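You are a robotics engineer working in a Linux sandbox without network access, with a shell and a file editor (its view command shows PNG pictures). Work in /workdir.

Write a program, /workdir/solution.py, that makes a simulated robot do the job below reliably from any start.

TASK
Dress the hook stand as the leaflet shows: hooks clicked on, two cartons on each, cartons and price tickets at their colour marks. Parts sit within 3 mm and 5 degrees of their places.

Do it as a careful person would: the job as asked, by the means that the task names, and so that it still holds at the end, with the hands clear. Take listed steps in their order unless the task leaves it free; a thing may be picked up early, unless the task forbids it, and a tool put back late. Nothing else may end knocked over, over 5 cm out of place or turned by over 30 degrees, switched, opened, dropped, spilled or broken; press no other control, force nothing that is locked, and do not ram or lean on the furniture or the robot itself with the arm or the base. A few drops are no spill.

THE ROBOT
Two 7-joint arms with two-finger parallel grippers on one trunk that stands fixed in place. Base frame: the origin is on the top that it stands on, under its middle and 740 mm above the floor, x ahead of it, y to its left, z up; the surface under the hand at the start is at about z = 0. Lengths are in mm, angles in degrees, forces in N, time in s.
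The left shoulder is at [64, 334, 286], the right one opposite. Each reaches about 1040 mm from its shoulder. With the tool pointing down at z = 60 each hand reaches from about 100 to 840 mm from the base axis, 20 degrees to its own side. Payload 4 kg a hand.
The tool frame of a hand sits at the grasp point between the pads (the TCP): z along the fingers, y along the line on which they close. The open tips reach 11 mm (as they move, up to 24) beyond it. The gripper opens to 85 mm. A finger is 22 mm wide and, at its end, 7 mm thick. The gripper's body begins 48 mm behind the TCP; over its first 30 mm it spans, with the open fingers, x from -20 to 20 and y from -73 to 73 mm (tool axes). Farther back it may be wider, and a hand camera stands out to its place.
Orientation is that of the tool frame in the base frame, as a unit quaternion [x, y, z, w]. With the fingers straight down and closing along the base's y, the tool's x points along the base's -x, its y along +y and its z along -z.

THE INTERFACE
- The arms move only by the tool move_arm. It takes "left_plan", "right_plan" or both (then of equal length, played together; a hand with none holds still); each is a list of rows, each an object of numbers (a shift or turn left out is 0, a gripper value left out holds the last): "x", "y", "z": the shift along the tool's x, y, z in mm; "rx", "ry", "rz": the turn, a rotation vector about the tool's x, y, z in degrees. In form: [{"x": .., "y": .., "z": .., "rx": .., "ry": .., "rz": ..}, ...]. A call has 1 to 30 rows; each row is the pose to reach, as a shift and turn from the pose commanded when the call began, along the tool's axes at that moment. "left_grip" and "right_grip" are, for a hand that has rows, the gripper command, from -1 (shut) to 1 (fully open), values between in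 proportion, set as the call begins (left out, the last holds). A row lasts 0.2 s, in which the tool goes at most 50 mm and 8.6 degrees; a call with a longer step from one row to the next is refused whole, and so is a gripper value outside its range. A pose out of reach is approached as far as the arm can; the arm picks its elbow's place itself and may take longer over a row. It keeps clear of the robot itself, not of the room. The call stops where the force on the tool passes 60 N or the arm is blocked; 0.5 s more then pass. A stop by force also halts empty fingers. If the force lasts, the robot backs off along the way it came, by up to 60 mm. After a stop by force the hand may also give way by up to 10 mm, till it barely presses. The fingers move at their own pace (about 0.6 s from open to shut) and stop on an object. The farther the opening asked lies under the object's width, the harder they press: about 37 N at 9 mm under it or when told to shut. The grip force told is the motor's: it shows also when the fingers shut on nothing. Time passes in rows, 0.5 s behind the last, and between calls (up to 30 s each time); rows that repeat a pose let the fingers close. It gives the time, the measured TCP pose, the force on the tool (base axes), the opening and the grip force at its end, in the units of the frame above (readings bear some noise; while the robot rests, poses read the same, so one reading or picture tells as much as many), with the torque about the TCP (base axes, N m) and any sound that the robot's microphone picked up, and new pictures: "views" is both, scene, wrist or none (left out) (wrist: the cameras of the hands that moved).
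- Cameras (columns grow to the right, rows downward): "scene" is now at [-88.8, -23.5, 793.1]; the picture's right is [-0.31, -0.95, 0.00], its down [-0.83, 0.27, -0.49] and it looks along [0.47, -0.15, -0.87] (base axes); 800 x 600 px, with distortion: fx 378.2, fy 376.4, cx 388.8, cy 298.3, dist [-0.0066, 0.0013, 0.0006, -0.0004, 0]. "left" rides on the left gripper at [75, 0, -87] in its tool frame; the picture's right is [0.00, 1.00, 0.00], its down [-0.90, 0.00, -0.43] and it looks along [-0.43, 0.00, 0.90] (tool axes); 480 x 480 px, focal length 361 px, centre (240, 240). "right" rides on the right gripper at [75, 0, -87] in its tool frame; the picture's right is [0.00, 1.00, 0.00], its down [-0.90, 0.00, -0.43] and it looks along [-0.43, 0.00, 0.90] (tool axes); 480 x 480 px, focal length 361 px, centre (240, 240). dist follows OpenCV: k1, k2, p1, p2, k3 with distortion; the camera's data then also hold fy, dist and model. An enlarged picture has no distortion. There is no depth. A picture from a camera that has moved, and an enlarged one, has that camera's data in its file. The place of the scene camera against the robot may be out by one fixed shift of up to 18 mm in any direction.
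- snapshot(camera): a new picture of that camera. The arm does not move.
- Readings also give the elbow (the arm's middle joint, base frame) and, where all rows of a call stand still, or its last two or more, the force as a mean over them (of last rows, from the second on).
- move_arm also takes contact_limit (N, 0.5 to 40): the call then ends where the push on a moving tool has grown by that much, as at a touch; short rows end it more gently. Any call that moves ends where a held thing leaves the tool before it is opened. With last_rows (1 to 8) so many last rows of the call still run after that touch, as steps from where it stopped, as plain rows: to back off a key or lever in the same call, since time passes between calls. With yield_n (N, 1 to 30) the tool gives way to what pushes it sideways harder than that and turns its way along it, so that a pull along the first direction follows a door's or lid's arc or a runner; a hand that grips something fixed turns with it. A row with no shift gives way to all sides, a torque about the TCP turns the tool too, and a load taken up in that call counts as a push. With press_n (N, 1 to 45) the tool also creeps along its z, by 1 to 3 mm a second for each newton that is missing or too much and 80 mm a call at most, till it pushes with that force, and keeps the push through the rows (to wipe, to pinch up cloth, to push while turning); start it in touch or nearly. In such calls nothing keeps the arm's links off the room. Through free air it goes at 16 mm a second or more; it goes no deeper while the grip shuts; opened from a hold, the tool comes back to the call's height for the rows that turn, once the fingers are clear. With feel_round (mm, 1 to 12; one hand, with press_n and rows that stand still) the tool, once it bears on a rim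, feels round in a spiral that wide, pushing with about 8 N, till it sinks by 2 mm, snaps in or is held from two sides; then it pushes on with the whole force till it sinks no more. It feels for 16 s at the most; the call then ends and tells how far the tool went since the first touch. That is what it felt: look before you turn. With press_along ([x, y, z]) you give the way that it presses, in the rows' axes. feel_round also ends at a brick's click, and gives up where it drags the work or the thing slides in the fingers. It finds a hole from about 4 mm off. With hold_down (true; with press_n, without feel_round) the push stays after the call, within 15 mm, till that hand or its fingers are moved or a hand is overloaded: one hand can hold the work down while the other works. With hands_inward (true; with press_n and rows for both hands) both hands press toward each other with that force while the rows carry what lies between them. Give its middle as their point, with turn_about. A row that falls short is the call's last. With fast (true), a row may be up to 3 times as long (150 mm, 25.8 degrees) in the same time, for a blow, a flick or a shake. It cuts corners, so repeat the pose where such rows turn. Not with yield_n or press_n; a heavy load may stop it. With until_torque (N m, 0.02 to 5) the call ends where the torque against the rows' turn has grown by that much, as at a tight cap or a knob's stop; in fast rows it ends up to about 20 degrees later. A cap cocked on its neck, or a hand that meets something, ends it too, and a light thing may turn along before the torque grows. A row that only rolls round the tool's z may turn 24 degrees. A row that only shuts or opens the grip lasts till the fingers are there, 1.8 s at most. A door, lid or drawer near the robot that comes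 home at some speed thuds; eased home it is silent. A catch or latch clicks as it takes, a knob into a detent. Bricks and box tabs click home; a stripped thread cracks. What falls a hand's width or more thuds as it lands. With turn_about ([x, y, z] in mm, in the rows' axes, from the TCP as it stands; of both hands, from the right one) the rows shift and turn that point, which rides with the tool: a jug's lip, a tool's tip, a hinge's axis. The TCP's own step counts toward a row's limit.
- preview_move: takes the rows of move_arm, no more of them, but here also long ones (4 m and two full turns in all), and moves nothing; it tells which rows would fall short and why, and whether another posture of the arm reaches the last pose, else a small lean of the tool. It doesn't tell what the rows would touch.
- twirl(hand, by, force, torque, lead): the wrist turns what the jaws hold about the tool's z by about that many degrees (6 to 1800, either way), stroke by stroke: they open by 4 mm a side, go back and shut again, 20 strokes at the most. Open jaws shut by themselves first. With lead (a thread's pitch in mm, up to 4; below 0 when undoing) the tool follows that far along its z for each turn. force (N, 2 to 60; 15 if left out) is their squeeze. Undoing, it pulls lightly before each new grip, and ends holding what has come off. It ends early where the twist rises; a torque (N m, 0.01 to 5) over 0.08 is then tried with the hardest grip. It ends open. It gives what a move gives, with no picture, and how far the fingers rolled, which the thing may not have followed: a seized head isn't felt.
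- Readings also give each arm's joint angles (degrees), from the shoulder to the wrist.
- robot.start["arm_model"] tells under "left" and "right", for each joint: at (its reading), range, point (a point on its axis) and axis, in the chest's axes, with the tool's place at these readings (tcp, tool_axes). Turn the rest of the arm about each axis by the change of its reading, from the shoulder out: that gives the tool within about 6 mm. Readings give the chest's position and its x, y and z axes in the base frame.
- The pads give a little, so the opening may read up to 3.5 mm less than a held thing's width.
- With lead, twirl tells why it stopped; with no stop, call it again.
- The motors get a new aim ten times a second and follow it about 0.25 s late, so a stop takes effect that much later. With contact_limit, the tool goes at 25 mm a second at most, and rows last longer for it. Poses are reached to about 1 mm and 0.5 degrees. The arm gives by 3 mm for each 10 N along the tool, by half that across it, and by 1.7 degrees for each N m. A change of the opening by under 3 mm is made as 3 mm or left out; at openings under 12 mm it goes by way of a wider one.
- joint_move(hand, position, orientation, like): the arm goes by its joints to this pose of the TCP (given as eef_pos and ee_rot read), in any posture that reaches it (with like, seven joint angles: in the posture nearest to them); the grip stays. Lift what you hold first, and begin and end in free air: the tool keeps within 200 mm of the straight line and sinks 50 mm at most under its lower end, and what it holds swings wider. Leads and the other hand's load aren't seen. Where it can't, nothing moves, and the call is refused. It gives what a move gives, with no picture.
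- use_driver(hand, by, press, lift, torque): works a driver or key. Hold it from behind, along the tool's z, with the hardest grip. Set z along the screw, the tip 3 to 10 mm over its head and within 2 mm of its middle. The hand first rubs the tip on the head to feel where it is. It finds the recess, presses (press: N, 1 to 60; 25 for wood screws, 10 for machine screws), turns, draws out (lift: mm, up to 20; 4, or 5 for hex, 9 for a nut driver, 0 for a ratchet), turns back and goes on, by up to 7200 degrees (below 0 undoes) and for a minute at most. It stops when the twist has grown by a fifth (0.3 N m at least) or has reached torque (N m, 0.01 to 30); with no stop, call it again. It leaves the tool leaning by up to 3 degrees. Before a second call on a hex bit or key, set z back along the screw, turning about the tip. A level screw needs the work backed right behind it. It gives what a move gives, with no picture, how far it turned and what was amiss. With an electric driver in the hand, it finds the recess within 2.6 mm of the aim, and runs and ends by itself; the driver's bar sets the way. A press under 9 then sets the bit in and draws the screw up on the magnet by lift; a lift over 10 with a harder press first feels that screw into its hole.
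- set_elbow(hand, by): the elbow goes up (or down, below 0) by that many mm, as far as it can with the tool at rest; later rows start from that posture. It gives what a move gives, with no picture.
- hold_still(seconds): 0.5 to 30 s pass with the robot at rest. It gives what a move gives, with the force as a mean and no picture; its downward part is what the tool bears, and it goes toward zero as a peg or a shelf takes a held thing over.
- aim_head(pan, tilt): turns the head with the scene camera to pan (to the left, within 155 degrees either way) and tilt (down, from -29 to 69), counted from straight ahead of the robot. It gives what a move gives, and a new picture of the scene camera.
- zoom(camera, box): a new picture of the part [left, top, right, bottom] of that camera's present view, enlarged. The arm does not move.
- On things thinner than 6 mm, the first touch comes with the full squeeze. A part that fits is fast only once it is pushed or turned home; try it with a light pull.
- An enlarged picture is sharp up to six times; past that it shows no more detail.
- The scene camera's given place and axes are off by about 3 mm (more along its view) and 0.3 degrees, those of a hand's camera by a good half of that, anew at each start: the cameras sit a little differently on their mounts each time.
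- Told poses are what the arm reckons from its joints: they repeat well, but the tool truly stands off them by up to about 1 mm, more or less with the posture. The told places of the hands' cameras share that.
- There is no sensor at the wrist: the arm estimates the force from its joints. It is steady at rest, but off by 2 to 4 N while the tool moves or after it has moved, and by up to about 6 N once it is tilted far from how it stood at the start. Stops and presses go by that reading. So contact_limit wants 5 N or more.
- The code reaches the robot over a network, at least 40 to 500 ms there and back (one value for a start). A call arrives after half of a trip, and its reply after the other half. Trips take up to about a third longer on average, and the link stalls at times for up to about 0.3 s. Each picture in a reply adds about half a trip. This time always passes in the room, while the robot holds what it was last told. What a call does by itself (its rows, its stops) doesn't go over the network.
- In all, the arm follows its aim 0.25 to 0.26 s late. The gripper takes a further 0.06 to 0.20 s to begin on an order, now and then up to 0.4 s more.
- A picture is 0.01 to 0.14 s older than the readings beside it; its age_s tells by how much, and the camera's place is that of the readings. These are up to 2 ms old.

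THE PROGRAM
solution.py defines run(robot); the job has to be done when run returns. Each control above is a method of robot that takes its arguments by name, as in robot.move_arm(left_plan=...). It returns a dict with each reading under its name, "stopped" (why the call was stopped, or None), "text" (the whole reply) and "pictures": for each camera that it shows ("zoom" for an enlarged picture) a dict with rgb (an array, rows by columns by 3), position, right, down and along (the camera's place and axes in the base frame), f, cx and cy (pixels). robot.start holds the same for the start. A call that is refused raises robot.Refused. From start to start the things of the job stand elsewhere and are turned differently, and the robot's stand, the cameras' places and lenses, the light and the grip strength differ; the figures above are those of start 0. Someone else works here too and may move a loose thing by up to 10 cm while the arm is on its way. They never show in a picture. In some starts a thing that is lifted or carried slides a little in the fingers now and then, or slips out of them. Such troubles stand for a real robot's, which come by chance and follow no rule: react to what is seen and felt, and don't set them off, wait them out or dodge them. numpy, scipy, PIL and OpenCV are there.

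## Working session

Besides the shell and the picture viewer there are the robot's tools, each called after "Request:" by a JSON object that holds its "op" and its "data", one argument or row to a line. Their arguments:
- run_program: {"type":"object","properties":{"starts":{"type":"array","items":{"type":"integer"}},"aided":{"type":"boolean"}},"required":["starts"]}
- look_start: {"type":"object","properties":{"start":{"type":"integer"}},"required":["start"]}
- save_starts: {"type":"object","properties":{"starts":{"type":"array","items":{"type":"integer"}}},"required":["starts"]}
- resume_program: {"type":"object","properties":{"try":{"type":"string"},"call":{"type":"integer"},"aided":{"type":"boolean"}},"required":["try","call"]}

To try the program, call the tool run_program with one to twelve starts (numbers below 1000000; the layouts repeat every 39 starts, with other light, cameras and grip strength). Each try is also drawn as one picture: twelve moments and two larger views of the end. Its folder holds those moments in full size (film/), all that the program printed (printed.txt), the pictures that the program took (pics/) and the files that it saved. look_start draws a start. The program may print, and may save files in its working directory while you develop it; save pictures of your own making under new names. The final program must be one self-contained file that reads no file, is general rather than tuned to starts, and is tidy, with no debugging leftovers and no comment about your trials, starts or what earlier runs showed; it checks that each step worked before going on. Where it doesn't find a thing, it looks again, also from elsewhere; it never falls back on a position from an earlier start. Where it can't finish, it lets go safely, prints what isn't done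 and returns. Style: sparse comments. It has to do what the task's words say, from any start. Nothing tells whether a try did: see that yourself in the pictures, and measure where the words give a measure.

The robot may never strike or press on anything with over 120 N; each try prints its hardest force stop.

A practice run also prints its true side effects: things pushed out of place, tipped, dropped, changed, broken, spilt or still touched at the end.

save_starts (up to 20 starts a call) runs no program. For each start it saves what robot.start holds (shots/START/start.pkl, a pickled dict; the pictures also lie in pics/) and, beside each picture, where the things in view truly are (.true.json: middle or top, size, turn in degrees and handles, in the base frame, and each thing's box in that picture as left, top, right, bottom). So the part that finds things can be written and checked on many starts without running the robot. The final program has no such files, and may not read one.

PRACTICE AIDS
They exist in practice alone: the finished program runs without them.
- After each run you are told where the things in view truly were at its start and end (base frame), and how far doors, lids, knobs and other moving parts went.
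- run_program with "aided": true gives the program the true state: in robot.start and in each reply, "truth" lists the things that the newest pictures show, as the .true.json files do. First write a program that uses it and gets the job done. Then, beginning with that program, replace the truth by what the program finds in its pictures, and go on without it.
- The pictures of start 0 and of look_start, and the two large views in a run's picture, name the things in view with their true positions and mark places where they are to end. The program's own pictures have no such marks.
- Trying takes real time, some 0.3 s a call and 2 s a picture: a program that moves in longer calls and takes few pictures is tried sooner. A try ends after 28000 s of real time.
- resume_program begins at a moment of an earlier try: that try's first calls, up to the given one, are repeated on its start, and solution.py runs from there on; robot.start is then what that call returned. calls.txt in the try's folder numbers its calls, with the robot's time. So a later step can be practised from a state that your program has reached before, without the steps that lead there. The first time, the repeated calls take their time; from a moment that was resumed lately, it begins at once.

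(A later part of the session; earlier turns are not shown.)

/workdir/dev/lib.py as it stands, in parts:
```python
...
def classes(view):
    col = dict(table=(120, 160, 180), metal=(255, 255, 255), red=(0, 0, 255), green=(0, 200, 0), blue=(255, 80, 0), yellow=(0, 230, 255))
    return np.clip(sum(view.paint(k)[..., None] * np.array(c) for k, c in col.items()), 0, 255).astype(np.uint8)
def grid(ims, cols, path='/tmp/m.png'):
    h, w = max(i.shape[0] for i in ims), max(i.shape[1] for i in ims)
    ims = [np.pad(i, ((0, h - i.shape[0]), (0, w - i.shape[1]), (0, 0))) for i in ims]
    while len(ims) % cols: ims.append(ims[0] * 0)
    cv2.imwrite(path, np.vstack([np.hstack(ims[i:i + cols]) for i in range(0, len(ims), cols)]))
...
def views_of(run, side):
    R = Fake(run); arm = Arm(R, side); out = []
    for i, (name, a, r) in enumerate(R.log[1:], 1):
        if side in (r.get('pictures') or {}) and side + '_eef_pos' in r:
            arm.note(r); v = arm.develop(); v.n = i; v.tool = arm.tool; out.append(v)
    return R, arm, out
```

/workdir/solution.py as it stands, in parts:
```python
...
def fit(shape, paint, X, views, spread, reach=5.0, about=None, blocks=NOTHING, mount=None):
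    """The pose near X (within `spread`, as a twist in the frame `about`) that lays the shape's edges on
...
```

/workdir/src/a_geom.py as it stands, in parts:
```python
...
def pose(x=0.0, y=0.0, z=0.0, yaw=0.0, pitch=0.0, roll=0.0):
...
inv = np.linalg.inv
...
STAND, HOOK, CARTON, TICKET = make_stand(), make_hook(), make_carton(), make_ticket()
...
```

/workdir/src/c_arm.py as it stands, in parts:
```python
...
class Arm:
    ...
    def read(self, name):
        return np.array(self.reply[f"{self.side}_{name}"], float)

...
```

```bash
cd /workdir; cat src/b_sight.py; cat src/c_arm.py
```

```text
# ---------------------------------------------------------------- seeing

# Direction of each paint in log-chroma, counted from the table's colour, and how far out it begins.
HUES = {"red": (2, 0.18), "green": (-162, 0.15), "blue": (122, 0.36), "yellow": (-80, 0.28)}
GAMMA = 2.2
NOTHING = Boxes([])
CORNERS = np.array(list(itertools.product((-1, 1), repeat=3)), float)
Fit = namedtuple("Fit", "X support seen fill")


def ramp(value, low, high):
    return np.clip((value - low) / (high - low), 0, 1)


def camera_of(picture):
    axes = np.stack([picture["right"], picture["down"], picture["along"]], 1)
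    return frame(picture["position"], Rotation.from_matrix(axes).as_matrix())


def twist(d):
    return frame(d[:3], Rotation.from_rotvec(d[3:6], degrees=True).as_matrix())


def sample(image, uv):
    flat = (uv.reshape(len(uv), -1, 2) - 0.5).astype(np.float32)
    return cv2.remap(image, flat, None, cv2.INTER_LINEAR).reshape(uv.shape[:-1] + image.shape[2:])


class View:
    """A picture with its camera's pose, the paints in it and the hand that hides part of it."""

    def __init__(self, picture, camera, balance=None, hand=np.zeros((0, 4))):
        self.camera, self.hand = camera, hand
        self.focal = np.array([picture["f"], picture.get("fy", picture["f"])], float)
        self.centre = np.array([picture["cx"], picture["cy"]], float)
        self.rgb = picture["rgb"].astype(np.float32)
        if picture.get("dist") is not None:
            K = np.array([[self.focal[0], 0, self.centre[0]], [0, self.focal[1], self.centre[1]], [0, 0, 1]])
            self.rgb = cv2.undistort(self.rgb, K, np.array(picture["dist"], float))
        self.size = np.array(self.rgb.shape[1::-1])
        r, g, b = cv2.split(np.log(cv2.GaussianBlur(self.rgb, (0, 0), 0.8) + 4))
        tones = np.dstack([r - g, b - g, g])
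        self.balance = self.table_tone(tones) if balance is None else balance
        self.u, self.v, self.light = cv2.split(tones - self.balance)
        self.paints = {}

    def table_tone(self, tones):
        """The commonest tone on the top round the robot."""
        rows, columns = np.mgrid[0:self.size[1]:4, 0:self.size[0]:4].reshape(2, -1)
        x, y, _ = self.ground(np.stack([columns, rows], 1)).T
        tones = tones[rows, columns]
        tones = tones[(np.abs(x - 150) < 300) & (np.abs(y) < 800) & (tones[:, 2] > math.log(60))]
        counts, us, vs = np.histogram2d(tones[:, 0], tones[:, 1], bins=100, range=[[-1, 1], [-1, 1]])
        i, j = np.unravel_index(cv2.GaussianBlur(counts, (0, 0), 1).argmax(), counts.shape)
        near = np.hypot(tones[:, 0] - us[i] - 0.01, tones[:, 1] - vs[j] - 0.01) < 0.05
        return np.median(tones[near], axis=0)

    def toward(self, angle):
        c, s = math.cos(math.radians(angle)), math.sin(math.radians(angle))
        return self.u * c + self.v * s, np.abs(self.v * c - self.u * s)

    def paint(self, name):
        if name not in self.paints:
            if name in HUES:
                along, across = self.toward(HUES[name][0])
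                share = ramp(along - 1.2 * across, HUES[name][1] - 0.1, HUES[name][1] + 0.06)
            elif name == "stand":
                share = 1 - self.paint("table")
            else:
                along, across = self.toward(112)
                if name == "table":
                    share = ramp(along, 0.08, 0.04) * ramp(along, -0.24, -0.16) * ramp(across, 0.09, 0.05)
                else:
                    share = ramp(along, 0.04, 0.09) * ramp(along, 0.4, 0.3) * ramp(across, 0.13, 0.08)
                share = share * ramp(self.light, -1.5, -1.1)
            self.paints[name] = share.astype(np.float32)
        return self.paints[name]

    @property
    def eye(self):
        return self.camera[:3, 3]

    def project(self, points):
        local = (points - self.eye) @ self.camera[:3, :3]
        depth = np.maximum(local[..., 2], 1.0)
        return self.centre + self.focal * local[..., :2] / depth[..., None], depth

    def ground(self, uv, z=0.0):
        flat = (uv - self.centre) / self.focal
        ray = flat @ self.camera[:3, :2].T + self.camera[:3, 2]
        return self.eye + ray * ((z - self.eye[2]) / np.minimum(ray[..., 2:], -1e-3))

    def shows(self, points, blocks=NOTHING, border=6):
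        """Which points lie in the picture with neither the hand nor a block before them."""
        uv, depth = self.project(points)
        ok = np.all((uv > border) & (uv < self.size - border), axis=1) & (depth > 20)
        ok[ok] = ~blocks.crossed(self.eye, points[ok], 0.995, -0.4)
        way, balls = points[ok] - self.eye, self.hand[:, :3] - self.eye
        nearest = np.clip(balls @ unit(way).T, 0, np.linalg.norm(way, axis=1))
        miss = (balls ** 2).sum(1)[:, None] - 2 * nearest * (balls @ unit(way).T) + nearest ** 2
        ok[ok] = ~(miss < (self.hand[:, 3:] - 0.6) ** 2).any(0)
        return ok

    def outline(self, boxes, wire=None):
        """Polygons in the picture that together cover these boxes and this wire."""
        polygons = []
        for F, half in boxes:
            uv, depth = self.project(carry(F, CORNERS * half))
            if depth.min() > 20:
                polygons.append(cv2.convexHull(uv.astype(np.float32))[:, 0])
        if wire is not None:
            aside = WIRE * unit(np.cross(np.gradient(wire, axis=0), wire - self.eye))
            polygons.append(self.project(np.vstack([wire + aside, (wire - aside)[::-1]]))[0])
        return polygons

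    def mask(self, polygons, corner=(0, 0), size=None):
        image = np.zeros(tuple((self.size if size is None else size)[::-1]), np.uint8)
        for polygon in polygons:
            cv2.fillPoly(image, [np.int32(np.clip(polygon - corner - 0.5, -9000, 9000) * 16)], 1, shift=4)
        return image

    def edges(self, shape, X, paint, reach, blocks):
        """For each visible point on the shape's edges, the picture's edges within `reach` mm across it."""
        eye = carry(inv(X), self.eye)
        sight = unit(shape.points - eye)
        facing = [(face * sight).sum(1) < -0.04 for face in (shape.face_a, shape.face_b)]
        aside = unit(np.cross(shape.along, sight))
        corner, crease = shape.face_a + shape.face_b, facing[0] & facing[1]
        aside *= np.sign(shape.side + (corner * aside).sum(1))[:, None]
        keep = (facing[0] | facing[1] | (shape.side != 0)) & (np.abs((shape.along * sight).sum(1)) < 0.95)
        keep[keep] = ~shape.drawn.crossed(eye, shape.points[keep], 0.997, -0.3)
        keep[keep] = self.shows(carry(X, shape.points[keep]), blocks)
        if keep.sum() < 4:
            return None
        outer = ~crease[keep] & ~shape.drawn.crossed(eye, (shape.points + 1.2 * aside)[keep], 9.0)
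        points = shape.points + shape.radius[:, None] * (np.where(crease[:, None], unit(corner), aside) - corner)
        P, along, aside = carry(X, points[keep]), shape.along[keep] @ X[:3, :3].T, aside[keep] @ X[:3, :3].T
        uv = self.project(P)[0]
        tangent = unit(self.project(P + along)[0] - uv)
        normal = tangent[:, ::-1] * (-1, 1)
        scale = ((self.project(P + aside)[0] - uv) * normal).sum(1)
        normal, scale = normal * np.sign(scale)[:, None], np.abs(scale)
        n = math.ceil(2 * (reach * np.median(scale) + 1)) + 5
        steps = np.arange(-n, n + 1) / 2
        taps = uv[:, None] + steps[:, None] * normal[:, None]
        colour = sum(sample(self.rgb, taps + t * tangent[:, None]) for t in (-1.3, 0, 1.3)) / 3
        colour = colour.mean((1, 2), keepdims=True).clip(20) ** (1 - GAMMA) * colour ** GAMMA / GAMMA
        slope = np.sqrt(((colour[:, 6:-2] - colour[:, 2:-6]) ** 2).mean(2))
        table = sample(self.paint("table"), taps)
        onto_table = table[:, 8:] * (1 - table[:, :-8])
        if paint in HUES:
            own = sample(self.paint(paint), taps)
            inside, outside = own[:, :-8], own[:, 8:]
            gate = np.where(outer[:, None], np.maximum(inside * (1 - outside), 0.7 * onto_table), 0.5 * inside * outside)
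        else:
            gate = np.where(outer[:, None], 0.5 * (1 - table[:, :-8] * table[:, 8:] * 0.6 + onto_table), 0.5)
        left, middle, right = slope[:, :-2], slope[:, 1:-1], slope[:, 2:]
        strength = ((middle > left) & (middle >= right)) * ramp(middle, 3, 7) * middle / (middle + 10) * gate[:, 1:-1]
        offset = steps[5:-5] + 0.25 * np.clip((right - left) / np.maximum(2 * middle - left - right, 1e-3), -1, 1)
        best = np.argsort(-strength, axis=1)[:, :5]
        offset, strength = (np.take_along_axis(a, best, 1) for a in (offset, strength))
        return P, aside, offset / scale[:, None], strength, np.hypot(0.35 / scale, 0.25 + 0.5 * crease[keep]), outer

    def fill(self, shape, X, paint, blocks):
        """Own paint less bare table over the shape's visible faces."""
        points = carry(X, shape.inner)
        points = points[self.shows(points, blocks)]
        if not len(points):
            return np.zeros(0)
        uv = self.project(points)[0]
        return sample(self.paint(paint), uv) - sample(self.paint("table"), uv)


def levers(F, points, ways):
    """How far the points go along their ways for each mm and degree of a twist in the frame F."""
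    return np.hstack([ways @ F[:3, :3], np.radians(np.cross(points - F[:3, 3], ways) @ F[:3, :3])])


def fit(shape, paint, X, views, spread, reach=5.0, about=None, blocks=NOTHING, mount=None):
    """The pose near X (within `spread`, as a twist in the frame `about`) that lays the shape's edges on
    those in the views. With `mount`, the spread of the camera's seat, the views' cameras are set right too."""
    F = frame(carry(X, shape.middle)) if about is None else about
    prior = 1 / np.array([*spread, *(mount or ())], float) ** 2
    total, start, cameras = np.zeros(len(prior)), X, [view.camera for view in views]
    while True:
        found = [(view, view.edges(shape, X, paint, max(reach, 2.0), blocks)) for view in views]
        found = [(view, e) for view, e in found if e is not None]
        if not found:
            return Fit(X, 0.0, 0, 0.0)
        offset, strength, noise, outer = (np.concatenate([e[i] for _, e in found]) for i in range(2, 6))
        if reach < 0.6:
            break
        J = np.vstack([np.hstack([levers(F, *e[:2])] + [-levers(view.camera, *e[:2])] * bool(mount))
                       for view, e in found])
        share = min(1.0, 40 * len(found) / len(J))
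        step = np.zeros(len(prior))
        for width in (0.8, 0.7, 0.6, 0.5, 0.45):
            sigma = np.hypot(width * reach, noise)
            pull = strength * np.exp(-0.5 * ((offset - (J @ step)[:, None]) / sigma[:, None]) ** 2)
            mass = pull.sum(1)
            weight = share * mass / (mass + 0.25) / np.hypot(0.25 * reach, noise) ** 2
            target = (pull * offset).sum(1) / (mass + 1e-9)
            step = np.linalg.solve(J.T @ (J * weight[:, None]) + np.diag(prior), J.T @ (weight * target) - prior * total)
        total += step
        X = F @ twist(total) @ inv(F) @ start
        if mount:
            for view, camera in zip(views, cameras):
                view.camera = camera @ twist(total[6:])
        reach *= 0.55
    met = ((strength > 0.2) & (np.abs(offset) < 0.4 + 2 * noise[:, None])).any(1)
    fill = np.concatenate([view.fill(shape, X, paint, blocks) for view, _ in found])
    return Fit(X, met[outer].sum() / max(outer.sum(), 8), int(outer.sum()), fill.mean() if len(fill) else 0.0)


def match(shape, paint, view, poses, radius, hidden=None, count=3):
    """Slide each pose's silhouette over the paint, up to `radius` mm each way; the best poses first."""
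    own, table = view.paint(paint), view.paint("table")
    evidence = np.dstack([own - table, own]) * (1 if hidden is None else 1 - hidden[..., None])
    results = []
    for X in poses:
        polygons = view.outline(shape.drawn.at(X), None if shape.wire is None else carry(X, shape.wire))
        middle = carry(X, shape.middle)
        uv, depth = view.project(middle)
        if not polygons or depth < 60:
            continue
        corners = np.vstack(polygons)
        rim, span = max(2, round(3 * view.focal[0] / depth)), int(radius * view.focal[0] / depth) + 1
        low = np.floor(corners.min(0)).astype(int) - rim - 1
        size = np.ceil(corners.max(0)).astype(int) + rim + 2 - low
        if size.max() > 900:
            continue
        body = view.mask(polygons, low, size)
        ring = cv2.dilate(body, np.ones((2 * rim + 1,) * 2, np.uint8)) - body
        stencil = np.dstack([body / max(body.sum(), 1), ring / -max(float(ring.sum()), 1)]).astype(np.float32)
        window = cv2.warpAffine(evidence, np.float32([[1, 0, span - low[0]], [0, 1, span - low[1]]]),
                                tuple(int(s) for s in size + 2 * span), flags=cv2.INTER_NEAREST)
        _, score, _, at = cv2.minMaxLoc(cv2.matchTemplate(window, stencil, cv2.TM_CCORR))
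        results.append((score, moved(X, view.ground(uv + at - span, middle[2]) - middle)))
    best = []
    for score, X in sorted(results, key=lambda r: -r[0]):
        if len(best) < count and all(shape.differs(X, other) > 14 for _, other in best):
            best.append((score, X))
    return best


def merit(result):
    return result.support + 0.5 * result.fill
# ---------------------------------------------------------------- moving

def paced(way, step, turn=8.0):
    """The way cut into equal rows, its first pose left out."""
    costs = [max(d / step, a / turn, 1e-6) for d, a in map(apart, way, way[1:])]
    marks = np.concatenate([[0], np.cumsum(costs)])
    places = np.interp(np.linspace(0, marks[-1], math.ceil(marks[-1]) + 1)[1:], marks, range(len(way)))
    return [between(way[int(s)], way[min(int(s) + 1, len(way) - 1)], s % 1) for s in places]


class Arm:
    """Sends one arm its rows, keeps track of its tool and takes its pictures."""

    def __init__(self, robot, side):
        self.robot, self.side = robot, side
        self.reach = Reach(robot.start["arm_model"][side], np.array(robot.start["chest position"]))
        self.seats, self.trim, self.balance, self.view = [], np.eye(4), None, None
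        self.note(robot.start)
        self.aim = self.tool

    def note(self, reply):
        self.reply = reply
        self.tool = frame(self.read("eef_pos"), Rotation.from_quat(self.read("ee_rot")).as_matrix())
        self.gap = float(self.read("finger_gap"))

    def read(self, name):
        return np.array(self.reply[f"{self.side}_{name}"], float)

    def heard(self, sound):
        return any(text.startswith("heard") and sound in text for text in self.reply["text"].splitlines())

    def develop(self):
        """The camera's place is told more finely than the tool's, so the tool is taken from it."""
        picture = self.reply["pictures"][self.side]
        camera = camera_of(picture)
        seat = inv(CAMERA) @ inv(self.tool) @ camera
        self.seats.append([*seat[:3, 3], *Rotation.from_matrix(seat[:3, :3]).as_rotvec(degrees=True)])
        self.aim = self.tool = camera @ inv(CAMERA @ twist(np.mean(self.seats, axis=0)))
        balls = hand_balls(self.gap)
        balls = balls[balls[:, 2] > -90]
        balls[:, :3] = carry(self.tool, balls[:, :3])
        self.view = View(picture, camera @ self.trim, self.balance, balls)
        self.balance = self.view.balance
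        return self.view

    def look(self):
        self.note(self.robot.snapshot(camera=self.side) | {k: v for k, v in self.reply.items() if k != "pictures"})
        return self.develop()

    def go(self, *legs, step=45.0, opening=None, look=False, touch=None):
        """Go along the legs, each a pose or a way. Tells whether a touch of `touch` N ended the move."""
        rows = []
        for leg in legs:
            last = rows[-1] if rows else self.aim
            rows += rows[-1:] + paced([last, *np.reshape(leg, (-1, 4, 4))], step)
        rows += rows[-1:] * (look and touch is None)
        calls = math.ceil(len(rows) / 30)
        for n, chunk in enumerate(np.array_split(np.array(rows), calls), 1):
            order = {f"{self.side}_plan": [self.row(M) for M in chunk]}
            if opening is not None:
                order[f"{self.side}_grip"] = float(np.clip(2 * opening / FULL_GAP - 1, -1, 1))
            if touch is not None:
                order["contact_limit"] = touch
            if look and n == calls:
                order["views"] = "wrist"
            self.note(self.robot.move_arm(**order))
            stopped = self.reply["stopped"]
            self.aim = self.tool if stopped else chunk[-1]
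            if stopped and touch is not None and "contact" in stopped:
                return True
            if stopped:
                raise Trouble(stopped)
        if look:
            self.develop()
        return False

    def row(self, M):
        step = inv(self.aim) @ M
        values = [*step[:3, 3], *Rotation.from_matrix(step[:3, :3]).as_rotvec(degrees=True)]
        return dict(zip(("x", "y", "z", "rx", "ry", "rz"), map(float, values)))

    def fingers(self, opening):
        self.go(self.aim, opening=opening)

    def fold(self, M):
        """Go by the joints to this pose, with the elbow up."""
        self.note(self.robot.joint_move(
            hand=self.side, position=M[:3, 3].tolist(), orientation=Rotation.from_matrix(M[:3, :3]).as_quat().tolist(),
            like=self.reach.solve(M)[0][0].tolist()))
        self.aim = self.tool

    def sag(self):
        """How far the elbow stands from its highest place."""
        return np.linalg.norm(self.reach.solve(self.tool)[2][0] - self.read("elbow"))

    def lift_elbow(self):
        self.note(self.robot.set_elbow(hand=self.side, by=200))
        self.aim = self.tool
```

```bash
cd /workdir; cat src/d_world.py; cat dev/lib.py; cat dev/trace.py; cat /tmp/t.py; cat /tmp/survey.py
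```

```text
# ---------------------------------------------------------------- what stands where

CELL = 20.0
GRID = np.stack(np.meshgrid(np.arange(-700, 900, CELL), np.arange(-1300, 1300, CELL), [0.0], indexing="ij"), -1)[:, :, 0]
RESTING = (10, 10, 0.7, 0.5, 0.5, 12)
HEAD_POLE = [box((-50, 50), (-48, 48), (0, 90)), box((-110, 82), (-30, 30), (80, 120)),
             box((-110, 22), (-25, 25), (115, 850))]


class Part:
    def __init__(self, shape, paint):
        self.shape, self.paint = shape, paint
        self.X = None
        self.range = math.inf
        self.place = self.on_stand = None

    @property
    def middle(self):
        return carry(self.X, self.shape.middle)

    def boxes(self):
        return self.shape.solid.at(self.X) + pocket(self.shape, self.X)


def pocket(shape, X):
    """The rack's pocket round the foot of a ticket that stands in it."""
    return POCKET.at(X) if shape is TICKET and X[2, 2] > 0.9 and abs(X[2, 3] - RACK_FLOOR) < 2.5 else []


def find_stand(view, spots, blocks=NOTHING):
    """The stand, in any turn, with its middle near one of these spots."""
    hits = []
    for spot in spots:
        poses = [pose(*spot, 0, yaw) @ pose(-STAND.middle[0]) for yaw in range(0, 360, 15)]
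        hits += match(STAND, "stand", view, poses, 70, count=2)
    hits = sorted(hits, key=lambda hit: -hit[0])[:8]
    fits = [fit(STAND, "stand", X, [view], (30, 30, 6, 0.3, 0.3, 12), 20, blocks=blocks) for _, X in hits]
    return max(fits, key=merit, default=Fit(None, 0.0, 0, 0.0))


class World:
    def __init__(self, stand, own_base, other_base):
        self.stand = stand
        self.parts = [Part(HOOK, "metal") for _ in STATIONS]
        self.parts += [Part(shape, colour) for shape in (CARTON, CARTON, TICKET) for colour in COLOURS]
        self.own_base = [box((-48, 48), (-48, 48), (0, 345), pose(*own_base[:2]))]
        self.robot = HEAD_POLE + [box((-48, 48), (-48, 48), (0, 170), pose(*other_base[:2])),
                                  box((-130, 55), (-95, 95), (170, 800), pose(*other_base[:2]))]
        self.bare = np.zeros(GRID.shape[:2], np.uint8)
        self.top, self.room, self.strangers = None, [], []

    def known(self, without=()):
        return [part for part in self.parts if part.X is not None and part not in without]

    def things(self, without=()):
        return [b for part in self.known(without) for b in part.boxes()]

    def obstacles(self, without=()):
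        fixed = self.robot + self.own_base + self.room + self.strangers
        return Boxes(STAND.solid.at(self.stand) + self.things(without) + fixed)

    def screens(self, without=()):
        """What may stand between a camera and a part."""
        seen = [b for part in self.known(without) for b in part.shape.drawn.at(part.X) + pocket(part.shape, part.X)]
        return seen + STAND.solid.at(self.stand) + HEAD_POLE[:2] + self.own_base

    def set_stand(self, S):
        self.stand = S
        for part in self.parts:
            if part.on_stand is not None:
                part.X = S @ part.on_stand

    def on_top(self, points, margin=0.0):
        low, high = self.top
        return np.all((points[..., :2] > low + margin) & (points[..., :2] < high - margin), axis=-1)

    def chart(self, view):
        """Note where this view shows bare table; from that, the top's outline and what else stands on it."""
        cells = GRID.reshape(-1, 3)
        uv, depth = view.project(cells)
        paint = cv2.blur(view.paint("table") * ramp(view.light, -0.9, -0.6), (7, 7))
        bare = view.shows(cells) & (depth < 1100) & (sample(paint, uv) > 0.93)
        self.bare |= bare.reshape(self.bare.shape)
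        _, labels, stats, _ = cv2.connectedComponentsWithStats(
            cv2.morphologyEx(self.bare, cv2.MORPH_OPEN, np.ones((3, 3))), connectivity=4)
        top = np.isin(labels, 1 + np.flatnonzero(stats[1:, cv2.CC_STAT_AREA] > 60))
        rows, columns = np.flatnonzero(top.sum(1) > 14), np.flatnonzero(top.sum(0) > 5)
        if not len(rows) or not len(columns):
            return
        low, high = GRID[rows[0], columns[0], :2] - CELL / 2, GRID[rows[-1], columns[-1], :2] + CELL / 2
        self.top = low, high
        far, tall = 3000, (-100, 2000)
        self.room = [box((-far, low[0]), (-far, far), tall), box((-far, far), (-far, low[1] - 170), tall),
                     box((-far, far), (high[1] + 170, far), tall)]
        unseen = self.on_top(GRID) & (self.bare == 0)
        explained = Boxes(STAND.solid.at(self.stand) + self.things() + self.robot + self.own_base)
        unseen &= ~explained.crossed(np.array([0, 0, 1e6]), cells, 1.0, 25.0).reshape(unseen.shape)
        unseen = cv2.morphologyEx(np.uint8(unseen), cv2.MORPH_OPEN, np.ones((5, 5)))
        self.strangers = []
        for x, row in zip(GRID[:, 0, 0], unseen):
            ends = GRID[0, :, 1][np.flatnonzero(np.diff(row, prepend=0))].reshape(-1, 2) - CELL / 2
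            self.strangers += [box((x - CELL / 2, x + CELL / 2), ys, (0, 280)) for ys in ends]

    def measure(self, part, X, views, reach=6.0, spread=RESTING):
        blocks = Boxes(self.screens([part]) + pocket(part.shape, X))
        return fit(part.shape, part.paint, X, views, spread, reach, blocks=blocks)

    def check(self, view, skip=()):
        """Measure anew the loose parts in this view; forget those that have gone, and look for them."""
        for part in self.known(skip):
            distance = np.linalg.norm(part.middle - view.eye)
            if part.on_stand is not None or distance > 600 or not view.shows(part.middle[None], border=0)[0]:
                continue
            result = self.measure(part, part.X, [view], 5.0)
            if is_sound(result, part.shape):
                if distance < part.range + 30 or part.shape.differs(part.X, result.X) > 6:
                    part.X, part.range = result.X, distance
            elif result.seen > 15 and (result.fill < 0.1 or result.support < 0.3):
                part.X = None
        self.search(view, skip)

    def search(self, view, skip=()):
        """Look in this view for the parts whose places aren't known."""
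        for paint in (*COLOURS, "metal"):
            wanted = [part for part in self.parts if part.paint == paint and part.X is None and part not in skip]
            if not wanted:
                continue
            hidden = self.explained(view, paint)
            for spot in self.blobs(view, paint, hidden):
                kinds = {part.shape: part for part in wanted}.values()
                found = [(self.identify(view, part, spot, hidden), part) for part in kinds]
                found = [(result, part) for result, part in found if is_sound(result, part.shape)]
                if found:
                    result, part = max(found, key=lambda pair: merit(pair[0]))
                    part.X, part.range = result.X, np.linalg.norm(result.X[:3, 3] - view.eye)
                    wanted.remove(part)
                    hidden = self.explained(view, paint)

    def explained(self, view, paint):
        """The pixels whose paint is accounted for by known things."""
        boxes = [b for part in self.known() if paint in ("metal", part.paint) for b in part.shape.solid.at(part.X)]
        if paint == "metal":
            boxes += STAND.solid.at(self.stand) + HEAD_POLE[:2] + self.own_base
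        else:
            boxes += Boxes(MARKS).at(self.stand)
        return cv2.dilate(view.mask(view.outline(boxes)), np.ones((7, 7))).astype(np.float32)

    def blobs(self, view, paint, hidden):
        """Middles of the patches of this paint that could be a part on the table."""
        patches = np.uint8(view.paint(paint) * (1 - hidden) > 0.5)
        _, _, stats, middles = cv2.connectedComponentsWithStats(cv2.morphologyEx(patches, cv2.MORPH_CLOSE, np.ones((3, 3))))
        spots = view.ground(middles[1:] + 0.5, 25.0)
        distance = np.linalg.norm(spots - view.eye, axis=1)
        area = stats[1:, cv2.CC_STAT_AREA] * (view.project(spots)[1] / view.focal[0]) ** 2
        ok = (area > 130) & (area < (3500 if paint == "metal" else 16000)) & (distance < 650) & self.on_top(spots, -30)
        return [middles[1 + i] + 0.5 for i in np.argsort(-area) if ok[i]][:8]

    def identify(self, view, part, spot, hidden):
        """The best resting pose of the part at this spot in the picture."""
        shape, poses = part.shape, []
        x, y, _ = carry(inv(self.stand), view.ground(spot, PLATE))
        floor = PLATE if -35 < x < 135 and abs(y) < 190 else 0.0
        rests = [raised(rest, floor) for rest in shape.rests]
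        rests += [raised(shape.rests[0], RACK_FLOOR)] * (shape is TICKET)
        for rest in rests:
            x, y, _ = view.ground(spot, carry(rest, shape.middle)[2])
            upright = rest[2, 2] > 0.9
            poses += [pose(x, y, 0, yaw) @ rest for yaw in range(0, 360 // len(shape.twins) if upright else 360, 12)]
        hits = match(shape, part.paint, view, poses, 30, hidden, count=4)
        fits = [self.measure(part, X, [view]) for score, X in hits if score > 0.3]
        return max(fits, key=merit, default=Fit(None, 0.0, 0, 0.0))


def is_sound(result, shape):
    return result.support > 0.72 and result.fill > 0.45 and result.seen > (70 if shape is HOOK else 40)
"""Loads the program's parts into one namespace, and saved pictures / truth."""
import glob, json, pickle, sys, os
import numpy as np, cv2
def source():
    return '\n\n'.join(open(f).read() for f in sorted(glob.glob('/workdir/src/*.py')))
for _f in sorted(glob.glob('/workdir/src/*.py')):
    exec(compile(open(_f).read(), _f, 'exec'), globals())
def picture(path):
    path = path[:-4] if path.endswith('.png') else path
    c = json.load(open(path + '.json'))
    for k in ('position', 'right', 'down', 'along'): c[k] = np.array(c[k], float)
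    c['rgb'] = cv2.imread(path + '.png')[:, :, ::-1].copy()
    return c
def start(n): return pickle.load(open(f'/workdir/shots/{n}/start.pkl', 'rb'))
NAMES = {'plaster': 'red', 'floss': 'green', 'bud': 'blue', 'hair tie': 'yellow'}
def truth_pose(t):
    c = t['centre']
    if 'hook' in t['name'] and 'stand' not in t['name']:
        return 'hook', 'metal', pose(c[0], c[1], 0.6, t['yaw'] - 90) @ pose(-40, 0, 0, pitch=5)
    for k in ('carton', 'ticket'):
        if t['name'].endswith(k):
            return k, NAMES[t['name'][:-len(k) - 1]], pose(c[0], c[1], t['foot_top_z'][0], t['yaw'] - 90)
    if 'hook stand' in t['name']:
        return 'stand', 'dark', pose(c[0], c[1], 0, t['yaw'] - 90) @ pose(-50)
    return t['name'], None, pose(*c, t['yaw'])
def truth(n):
    seen = {}
    for f in glob.glob(f'/workdir/shots/{n}/pics/*.true.json'):
        for t in json.load(open(f))['things']: seen[(t['name'], tuple(t['centre']))] = t
    return [truth_pose(t) for t in seen.values()]
def draw(view, items, k=2, rot=False, blocks=None):
    """items: (shape, X, bgr)"""
    im = cv2.resize(np.clip(view.rgb[:, :, ::-1], 0, 255).astype(np.uint8), None, fx=k, fy=k, interpolation=cv2.INTER_CUBIC)
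    for shape, X, col in items:
        e = view.edges(shape, X, 'metal', 1, blocks or NOTHING)
        if e is None: continue
        for (u, v), o in zip(view.project(e[0])[0] * k, e[5]):
            cv2.circle(im, (int((u - .5) * 16), int((v - .5) * 16)), 14 if o else 8, col, -1, cv2.LINE_AA, 4)
    return im[::-1, ::-1].copy() if rot else im
def classes(view):
    col = dict(table=(120, 160, 180), metal=(255, 255, 255), red=(0, 0, 255), green=(0, 200, 0), blue=(255, 80, 0), yellow=(0, 230, 255))
    return np.clip(sum(view.paint(k)[..., None] * np.array(c) for k, c in col.items()), 0, 255).astype(np.uint8)
def grid(ims, cols, path='/tmp/m.png'):
    h, w = max(i.shape[0] for i in ims), max(i.shape[1] for i in ims)
    ims = [np.pad(i, ((0, h - i.shape[0]), (0, w - i.shape[1]), (0, 0))) for i in ims]
    while len(ims) % cols: ims.append(ims[0] * 0)
    cv2.imwrite(path, np.vstack([np.hstack(ims[i:i + cols]) for i in range(0, len(ims), cols)]))
def six(X):
    return np.round([*X[:3, 3], *Rotation.from_matrix(X[:3, :3]).as_euler('ZYX', degrees=True)], 1).tolist()
np.set_printoptions(suppress=True, linewidth=200)
def replies(run):
    out = []
    with open(f'/workdir/runs/{run}/replies.pkl', 'rb') as f:
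        while True:
            try: name, args, r = pickle.load(f)
            except EOFError: return out
            for p in (r.get('pictures') or {}).values(): p['rgb'] = cv2.imdecode(p['rgb'], 1)
            out.append((name, args, r))
class Fake:
    class Refused(Exception): pass
    class End(BaseException): pass
    def __init__(s, run, upto=10**9):
        s.log = replies(run); s.start = s.log[0][2]; s.i = 0; s.upto = upto
    def __getattr__(s, name):
        def call(**args):
            s.i += 1
            if s.i >= min(len(s.log), s.upto + 1): raise Fake.End('end of record')
            n, a, r = s.log[s.i]
            if n != name: raise Fake.End(f'call {s.i}: recorded {n}, now {name}')
            if 'refused' in r: raise Fake.Refused(r['refused'])
            return r
        return call
def views_of(run, side):
    R = Fake(run); arm = Arm(R, side); out = []
    for i, (name, a, r) in enumerate(R.log[1:], 1):
        if side in (r.get('pictures') or {}) and side + '_eef_pos' in r:
            arm.note(r); v = arm.develop(); v.n = i; v.tool = arm.tool; out.append(v)
    return R, arm, out


# ---- development only: record and trace
import pickle as _pickle, time as _time, traceback as _tb
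_run = run
class _Tap:
    def __init__(s, robot):
        s.r, s.Refused, s.start, s.log, s.n = robot, robot.Refused, robot.start, [], 0
        s.keep('start', {}, robot.start)
    def keep(s, name, args, reply):
        r = dict(reply)
        if r.get('pictures'):
            r['pictures'] = {k: dict(p, rgb=cv2.imencode('.png', np.ascontiguousarray(p['rgb']))[1]) for k, p in r['pictures'].items()}
        with open('replies.pkl', 'ab') as f: _pickle.dump((name, args, r), f)
    def __getattr__(s, name):
        def call(**args):
            try:
                reply = getattr(s.r, name)(**args)
            except s.Refused as e:
                s.keep(name, args, {'refused': str(e)}); note('REFUSED', name, str(e)[:200]); raise
            s.n += 1; _T['n'] = s.n; _T['clock'] = reply.get('clock', _T['clock'])
            s.keep(name, args, reply)
            h = [l for l in reply.get('text', '').split('\n') if l.startswith('heard')]
            if reply.get('stopped') or h: note('  !', (reply.get('stopped') or '')[:150], h)
            return reply
        return call
_T = dict(n=0, clock=0)
def note(*a):
    with open('trace.txt', 'a') as f: print(f"[{_T['n']:3d} {_T['clock']:6.1f}]", *a, file=f)
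def six(X):
    return np.round([*X[:3, 3], *Rotation.from_matrix(X[:3, :3]).as_euler('ZYX', degrees=True)], 1).tolist()
def run(robot):
    t = _time.process_time()
    try:
        _run(_Tap(robot))
    except Exception:
        note(_tb.format_exc()); print(_tb.format_exc())
    print('calls', _T['n'], 'clock', _T['clock'], 'cpu', round(_time.process_time() - t))
import sys,time; sys.path.insert(0,'/workdir/dev')
from lib import *
ims=[];maps=[]
KIND={HOOK:'hook',CARTON:'carton',TICKET:'ticket'}
for n,S0 in ((0,(255,-300)),(4,(155,-250)),(12,(155,-300)),(13,(305,-250)),(19,(155,200)),(20,(205,-300))):
    side='left' if n==19 else 'right'
    R,arm,vs=views_of(f'011_start{n}',side)
    c0=vs[2].camera
    r=fit(STAND,'stand',pose(*S0),vs[2:5],(20,20,.1,.02,.02,3),12,mount=(2,2,3,.2,.2,.2))
    trim=inv(c0)@vs[2].camera
    for v in vs[:2]+vs[5:]: v.camera=v.camera@trim
    print(n,'stand',six(r.X),'trim',six(trim))
    b=arm.reach.shoulder
    W=World(r.X,b,b*(1,-1,1))
    p=R.start['pictures']['scene']; W.chart(View(p,camera_of(p)))
    t=time.time()
    for v in vs:
        W.chart(v); before={p:p.X for p in W.parts}; W.check(v)
        lost=[(KIND[p.shape],p.paint) for p in W.parts if p.X is None and before[p] is not None]
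        print('  view',v.n,len(W.known()),round(time.time()-t,1),lost,end=';')
    W.chart(vs[-1])
    print('\n  top',W.top[0]-S0,W.top[1]-S0,len(W.strangers))
    T=truth(n); out=[]
    for p in W.parts:
        if p.X is None: out.append(f'MISSING {KIND[p.shape]} {p.paint}'); continue
        d=min([p.shape.differs(p.X,X) for k,c,X in T if k==KIND[p.shape] and c==p.paint],default=-1)
        out.append(f'{KIND[p.shape][0]}{p.paint[0]} {d:.1f}')
    print('  ',' | '.join(out))
    m=np.dstack([W.bare*200]*3).astype(np.uint8); m=cv2.resize(m,None,fx=4,fy=4,interpolation=0)
    px=lambda P:np.int32((P[...,1::-1]-GRID[0,0,1::-1])/CELL*4+2)
    for F,h in W.strangers+W.things(): cv2.polylines(m,[cv2.convexHull(px(carry(F,CORNERS*h)))],True,(0,0,255))
    cv2.rectangle(m,px(W.top[0]),px(W.top[1]),(0,255,0))
    maps.append(m[::-1,::-1])
grid(maps,3)
def run(robot):
    start = robot.start
    head = View(start["pictures"]["scene"], camera_of(start["pictures"]["scene"]))
    S = find_stand(head, itertools.product(range(160, 520, 110), range(-440, 441, 110))).X
    S = pose(*S[:2, 3], 0, heading(S))
    arms = sorted((Arm(robot, s) for s in ("left", "right")), key=lambda a: np.linalg.norm(a.reach.shoulder - S[:3, 3]))
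    arm, other = arms
    x, y, _ = other.reach.shoulder
    other.fold(pose(x + 400, y, 1020, pitch=70) @ pose(yaw=180 * 0))
    note('parked', six(other.tool), other.read('joint angles'))
    fixed = [box((-55, 50), (-50, 50), (0, 100)), box((-40, 82), (-27, 27), (85, 120)), box((-110, 22), (-25, 25), (115, 850)),
             box((x - 70, x + 70), (y - 70, y + 70), (0, 800)), box((-600, 250), (-900, 900), (0, 280), S), box((-2000, 2000), (-900, -850), (0, 900), S)]
    boxes = Boxes(fixed)
    balls = hand_balls(85)
    def gap(way):
        way = np.reshape(way, (-1, 4, 4))
        return min(boxes.clearance(carry(way, balls[:, :3]), balls[:, 3]), boxes.clearance(arm.reach.links(way), 50.0) + 200)
    def travel(B):
        for height, bulge in itertools.product((0, 380, 450), (0, 80, -80, 160, -160)):
            way = arm.reach.arc(arm.tool, B, height, 2, bulge)
            if arm.reach.room(way) > 0 and (gap(way) > 10 or height == 450): break
        else: note('no way')
        arm.aim = arm.tool
        arm.go(way, look=True, opening=85)
        note('at', six(arm.tool), np.round(apart(arm.tool, B), 1), arm.read('joint angles').round(), arm.reach.solve(B)[0].round(), 'sag', round(arm.sag()), height, bulge)
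        if arm.sag() > 80:
            arm.lift_elbow(); note('lifted', arm.read('joint angles').round(), round(arm.sag()))
    note('start sag', arm.sag(), arm.read('joint angles'), arm.reach.solve(arm.tool)[0].round())
    if np.abs(arm.read('joint angles') - arm.reach.solve(arm.tool)[0]).max() > 90:
        arm.fold(raised(arm.tool, 60))
    def spot(target, distance, side=None, slants=(15, 25, 5, 35, -5, -15, -25, 45)):
        out = target[:2] - arm.reach.shoulder[:2]
        side = math.degrees(math.atan2(out[1], out[0])) if side is None else side
        for slant in slants:
            for d in (0, 30, -30, 60, -60):
                B = looking(target, distance, side + d, slant)
                if arm.reach.room(B) > 4 and gap(B) > 15:
                    note('view', side + d, slant)
                    return travel(B)
        note('no view')
    for y in (-500, -260): spot(carry(S, (20, y, 0)), 470)
    for side in (-65, 0, 65): spot(carry(S, (70, 0, 40)), 430, side, (30, 20, 40))
    for y in (260, 500): spot(carry(S, (20, y, 0)), 470)
    spot(carry(S, (-130, 300, 0)), 450)
    robot.snapshot(camera='scene')
```

```bash
cd /workdir; time python3 /tmp/t.py; ls runs; ls runs/011_start0 runs/011_start0/pics; cat runs/011_start0/trace.txt
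```

```text
0 stand [255.0, -301.3, -0.0, 0.0, -0.0, -0.0] trim [-0.2, -1.0, -0.1, -0.0, -0.0, 0.1]
  view 2 3 3.0 [];  view 3 5 5.8 [];  view 4 5 7.3 [];  view 5 6 9.4 [];  view 6 7 10.5 [];  view 7 11 13.6 [];  view 8 12 15.2 [];  view 10 12 16.3 [];
  top [-485. -690.] [255. 690.] 22
   MISSING hook metal | MISSING hook metal | MISSING hook metal | hm 1.9 | cr 2.3 | cg 1.7 | cb 2.9 | cy 2.5 | cr 1.7 | cg 1.3 | cb 2.4 | cy 1.9 | tr 11.4 | tg 9.4 | MISSING ticket blue | ty 2.2
4 stand [154.3, -249.7, -0.0, 0.1, 0.0, 0.0] trim [-1.3, -0.6, -4.6, 0.0, -0.0, 0.3]
  view 2 5 2.5 [];  view 3 7 4.7 [];  view 4 7 6.6 [('hook', 'metal')];  view 5 8 8.1 [];  view 6 9 9.2 [];  view 7 13 10.7 [];  view 9 14 11.3 [];  view 11 11 12.5 [('hook', 'metal'), ('ticket', 'green'), ('ticket', 'yellow')];
  top [-485. -700.] [255. 700.] 17
   MISSING hook metal | MISSING hook metal | hm 2.0 | hm 1.7 | cr 2.0 | cg 3.7 | cb 1.7 | cy 3.6 | cr 1.1 | cg 0.7 | cb 0.8 | cy 1.5 | tr 10.5 | MISSING ticket green | MISSING ticket blue | MISSING ticket yellow
12 stand [154.8, -301.1, 0.0, 0.1, 0.0, -0.0] trim [1.1, 0.4, 0.4, 0.0, 0.1, 0.1]
  view 2 5 2.5 [];  view 3 5 4.5 [];  view 4 7 5.8 [];  view 5 7 7.3 [];  view 6 8 8.5 [];  view 7 14 10.3 [];  view 8 14 11.2 [];  view 10 12 11.9 [('hook', 'metal'), ('ticket', 'green')];
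  top [-485. -690.] [255. 690.] 26
   MISSING hook metal | MISSING hook metal | hm 126.5 | hm 1.0 | cr 1.0 | cg 2.0 | cb 0.9 | cy 1.2 | cr 1.0 | cg 1.4 | cb 0.8 | cy 1.5 | tr 8.9 | MISSING ticket green | MISSING ticket blue | ty 1.5
13 stand [303.6, -250.5, -0.0, 0.0, -0.0, -0.0] trim [0.0, 1.9, 2.6, -0.1, -0.2, -0.1]
  view 3 4 3.0 [];  view 5 7 6.0 [('ticket', 'red')];  view 6 7 6.6 [];  view 7 7 8.5 [('hook', 'metal')];  view 8 7 9.4 [];  view 9 12 11.6 [];  view 10 14 13.2 [];  view 11 15 13.6 [];
  top [-495. -700.] [245. 700.] 10
   MISSING hook metal | hm 1.7 | hm 2.1 | hm 1.4 | cr 1.5 | cg 1.1 | cb 1.2 | cy 0.8 | cr 2.1 | cg 1.9 | cb 1.2 | cy 2.3 | tr 9.7 | tg 9.6 | tb 8.5 | ty 1.3
19 stand [153.9, 200.2, -0.0, -0.1, 0.0, 0.0] trim [-0.5, -0.6, -2.9, -0.0, -0.1, -0.0]
  view 3 7 2.2 [];  view 5 7 2.7 [];  view 6 8 3.7 [];  view 7 9 5.0 [];  view 8 9 5.4 [];  view 9 15 6.9 [];  view 11 15 7.2 [];  view 12 14 7.5 [('ticket', 'green')];
  top [-505. -690.] [255. 710.] 29
   hm 0.9 | hm 42.1 | hm 2.0 | hm 1.3 | cr 2.1 | cg 0.7 | cb 2.2 | cy 2.0 | cr 1.5 | cg 1.1 | cb 1.0 | cy 2.0 | tr 1.5 | MISSING ticket green | MISSING ticket blue | ty 2.4
20 stand [203.6, -299.3, 0.0, -0.0, 0.0, 0.0] trim [1.2, -0.7, 1.1, 0.0, 0.1, 0.2]
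  view 2 4 3.7 [];  view 3 5 5.8 [];  view 4 7 6.8 [];  view 5 7 8.2 [];  view 6 7 8.8 [];  view 7 11 10.9 [];  view 8 12 11.9 [];  view 10 13 13.2 [];
  top [-495. -690.] [245. 690.] 25
   MISSING hook metal | MISSING hook metal | MISSING hook metal | hm 1.5 | cr 0.7 | cg 1.6 | cb 1.6 | cy 1.4 | cr 1.7 | cg 2.4 | cb 1.9 | cy 843.2 | tr 1.3 | tg 1.5 | tb 8.2 | ty 10.0
002_start1
003_start0
005_start0
006_start0
007_start0
008_start0
009_start0
010_start0
011_start0
011_start12
011_start13
011_start19
011_start20
011_start4
runs/011_start0:
calls.txt
film
film.png
pics
printed.txt
replies.pkl
solution.py
trace.txt

runs/011_start0/pics:
000_left.json
000_left.png
000_right.json
000_right.png
000_scene.json
000_scene.png
003_right.json
003_right.png
004_right.json
004_right.png
006_right.json
006_right.png
007_right.json
007_right.png
008_right.json
008_right.png
010_right.json
010_right.png
011_right.json
011_right.png
014_right.json
014_right.png
015_scene.json
015_scene.png
[  1   19.9] parked [460.1, 329.9, 1020.0, 0.1, 70.0, -0.1] [  -4.8  -15.4   -1.8   60.1   -5.7   25.6 -176.3]
[  1   19.9] start sag 35.87404489088125 [ -58.4   25.1   20.4   83.2   -8.9   73.3 -100.4] [[ -72.   25.    0.   83.   -0.   73. -108.]]
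[  1   19.9] view -64.69316212154884 15
[  2   23.7] at [309.8, -859.4, 354.8, -64.8, -10.4, -179.9] [0.7 0.1] [-66.  31.  -2.  57.   1.  82.  -1.] [[-65.  31.   0.  57.   0.  82.  -0.]] sag 10 450 0
[  2   23.7] view -46.05303870921149 15
[  3   25.8] at [326.9, -607.3, 354.0, -45.9, -10.7, 179.9] [1.3 0.2] [-55.   3.  -9.  96.   1.  71.  -0.] [[-46.   3.   0.  96.   0.  71.   0.]] sag 8 0 0
[  3   25.8] view -65 30
[  4   27.6] at [391.2, -423.1, 331.2, -65.1, 4.5, 179.8] [0.9 0.1] [-35.   8. -19.  94.  -1.  82. -49.] [[-19.   7.   0.  95.  -3.  81. -46.]] sag 22 0 0
[  4   27.6] view 0 30
[  5   30.2] at [467.0, -302.5, 331.9, 0.0, 4.4, 179.9] [0.8 0. ] [-19.  20. -33.  81.  10.  86. -13.] [[ 4. 17.  0. 82. -0. 86. -4.]] sag 61 0 0
[  5   30.2] view 65 30
[  6   32.9] at [389.3, -181.6, 332.0, 64.9, 4.3, 179.6] [1.4 0.3] [-13.  16. -51.  90.  14.  84.  25.] [[27. 10.  0. 91.  3. 82. 38.]] sag 76 0 0
[  6   32.9] view 52.10556387696325 15
[  7   34.9] at [323.2, 8.4, 356.4, 52.1, -10.4, -179.5] [1.7 0.4] [ 11.  14. -52.  88.  13.  73. -12.] [[52.  8.  0. 90.  0. 72. -0.]] sag 71 0 0
[  7   34.9] view 66.9580798185603 15
[  8   37.1] at [309.6, 256.9, 354.0, 67.0, -10.5, 179.7] [0.8 0.2] [ 53.  45. -45.  39.  34.  93. -13.] [[67. 40.  0. 41.  0. 89. -0.]] sag 83 0 0
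[  9   38.6] lifted [ 58.  42. -28.  40.  20.  90.  -8.] 53
[  9   38.6] view 77.2447617589876 15
[ 10   40.7] at [146.2, 53.6, 335.5, 77.1, -10.8, 179.9] [2.3 0.3] [ 43.   6. -37.  97.   5.  67.  -4.] [[77.  4.  0. 98.  0. 67. -0.]] sag 28 0 0
real	1m17.855s
user	1m19.644s
sys	0m0.292s
```

View /workdir/start0/pics/000_scene.png

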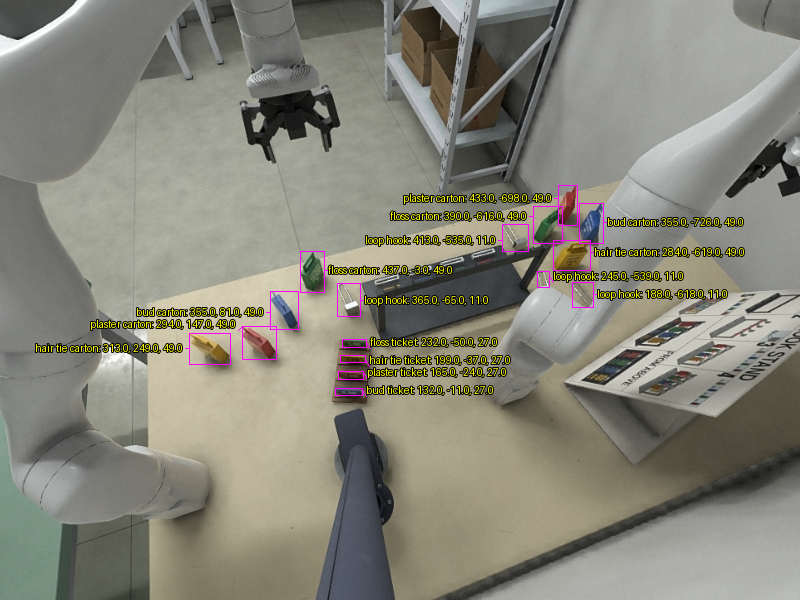

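```bash
cd /workdir; cat > /tmp/sv.py <<'EOF'
import sys,time,pickle; sys.path.insert(0,'/workdir/dev')
from lib import *
RUNS={0:(255,-300),4:(155,-250),12:(155,-300),13:(305,-250),19:(155,200),20:(205,-300)}
KIND={HOOK:'hook',CARTON:'carton',TICKET:'ticket'}
SH={v:k for k,v in KIND.items()}
def survey(n):
    side='left' if n==19 else 'right'
    R,arm,vs=views_of(f'011_start{n}',side)
    c0=vs[2].camera
    r=fit(STAND,'stand',pose(*RUNS[n]),vs[2:5],(20,20,.1,.02,.02,3),12,mount=(2,2,3,.2,.2,.2))
    trim=inv(c0)@vs[2].camera
    for v in vs[:2]+vs[5:]: v.camera=v.camera@trim
    return R,arm,vs,r.X
EOF
cat > /tmp/t2.py <<'EOF'
exec(open('/tmp/sv.py').read())
ims=[]
for n,k in ((0,1),(0,5),(20,1)):
    R,arm,vs,S=survey(n)
    v=vs[k]
    ims.append(np.clip(v.rgb[::-1,::-1,::-1],0,255).astype(np.uint8))
    ims.append(classes(v)[::-1,::-1])
ims=[cv2.resize(i,None,fx=1.25,fy=1.25) for i in ims]
grid(ims[0::2]+ims[1::2],3)
EOF
python3 /tmp/t2.py
```

```text
(no output)
```

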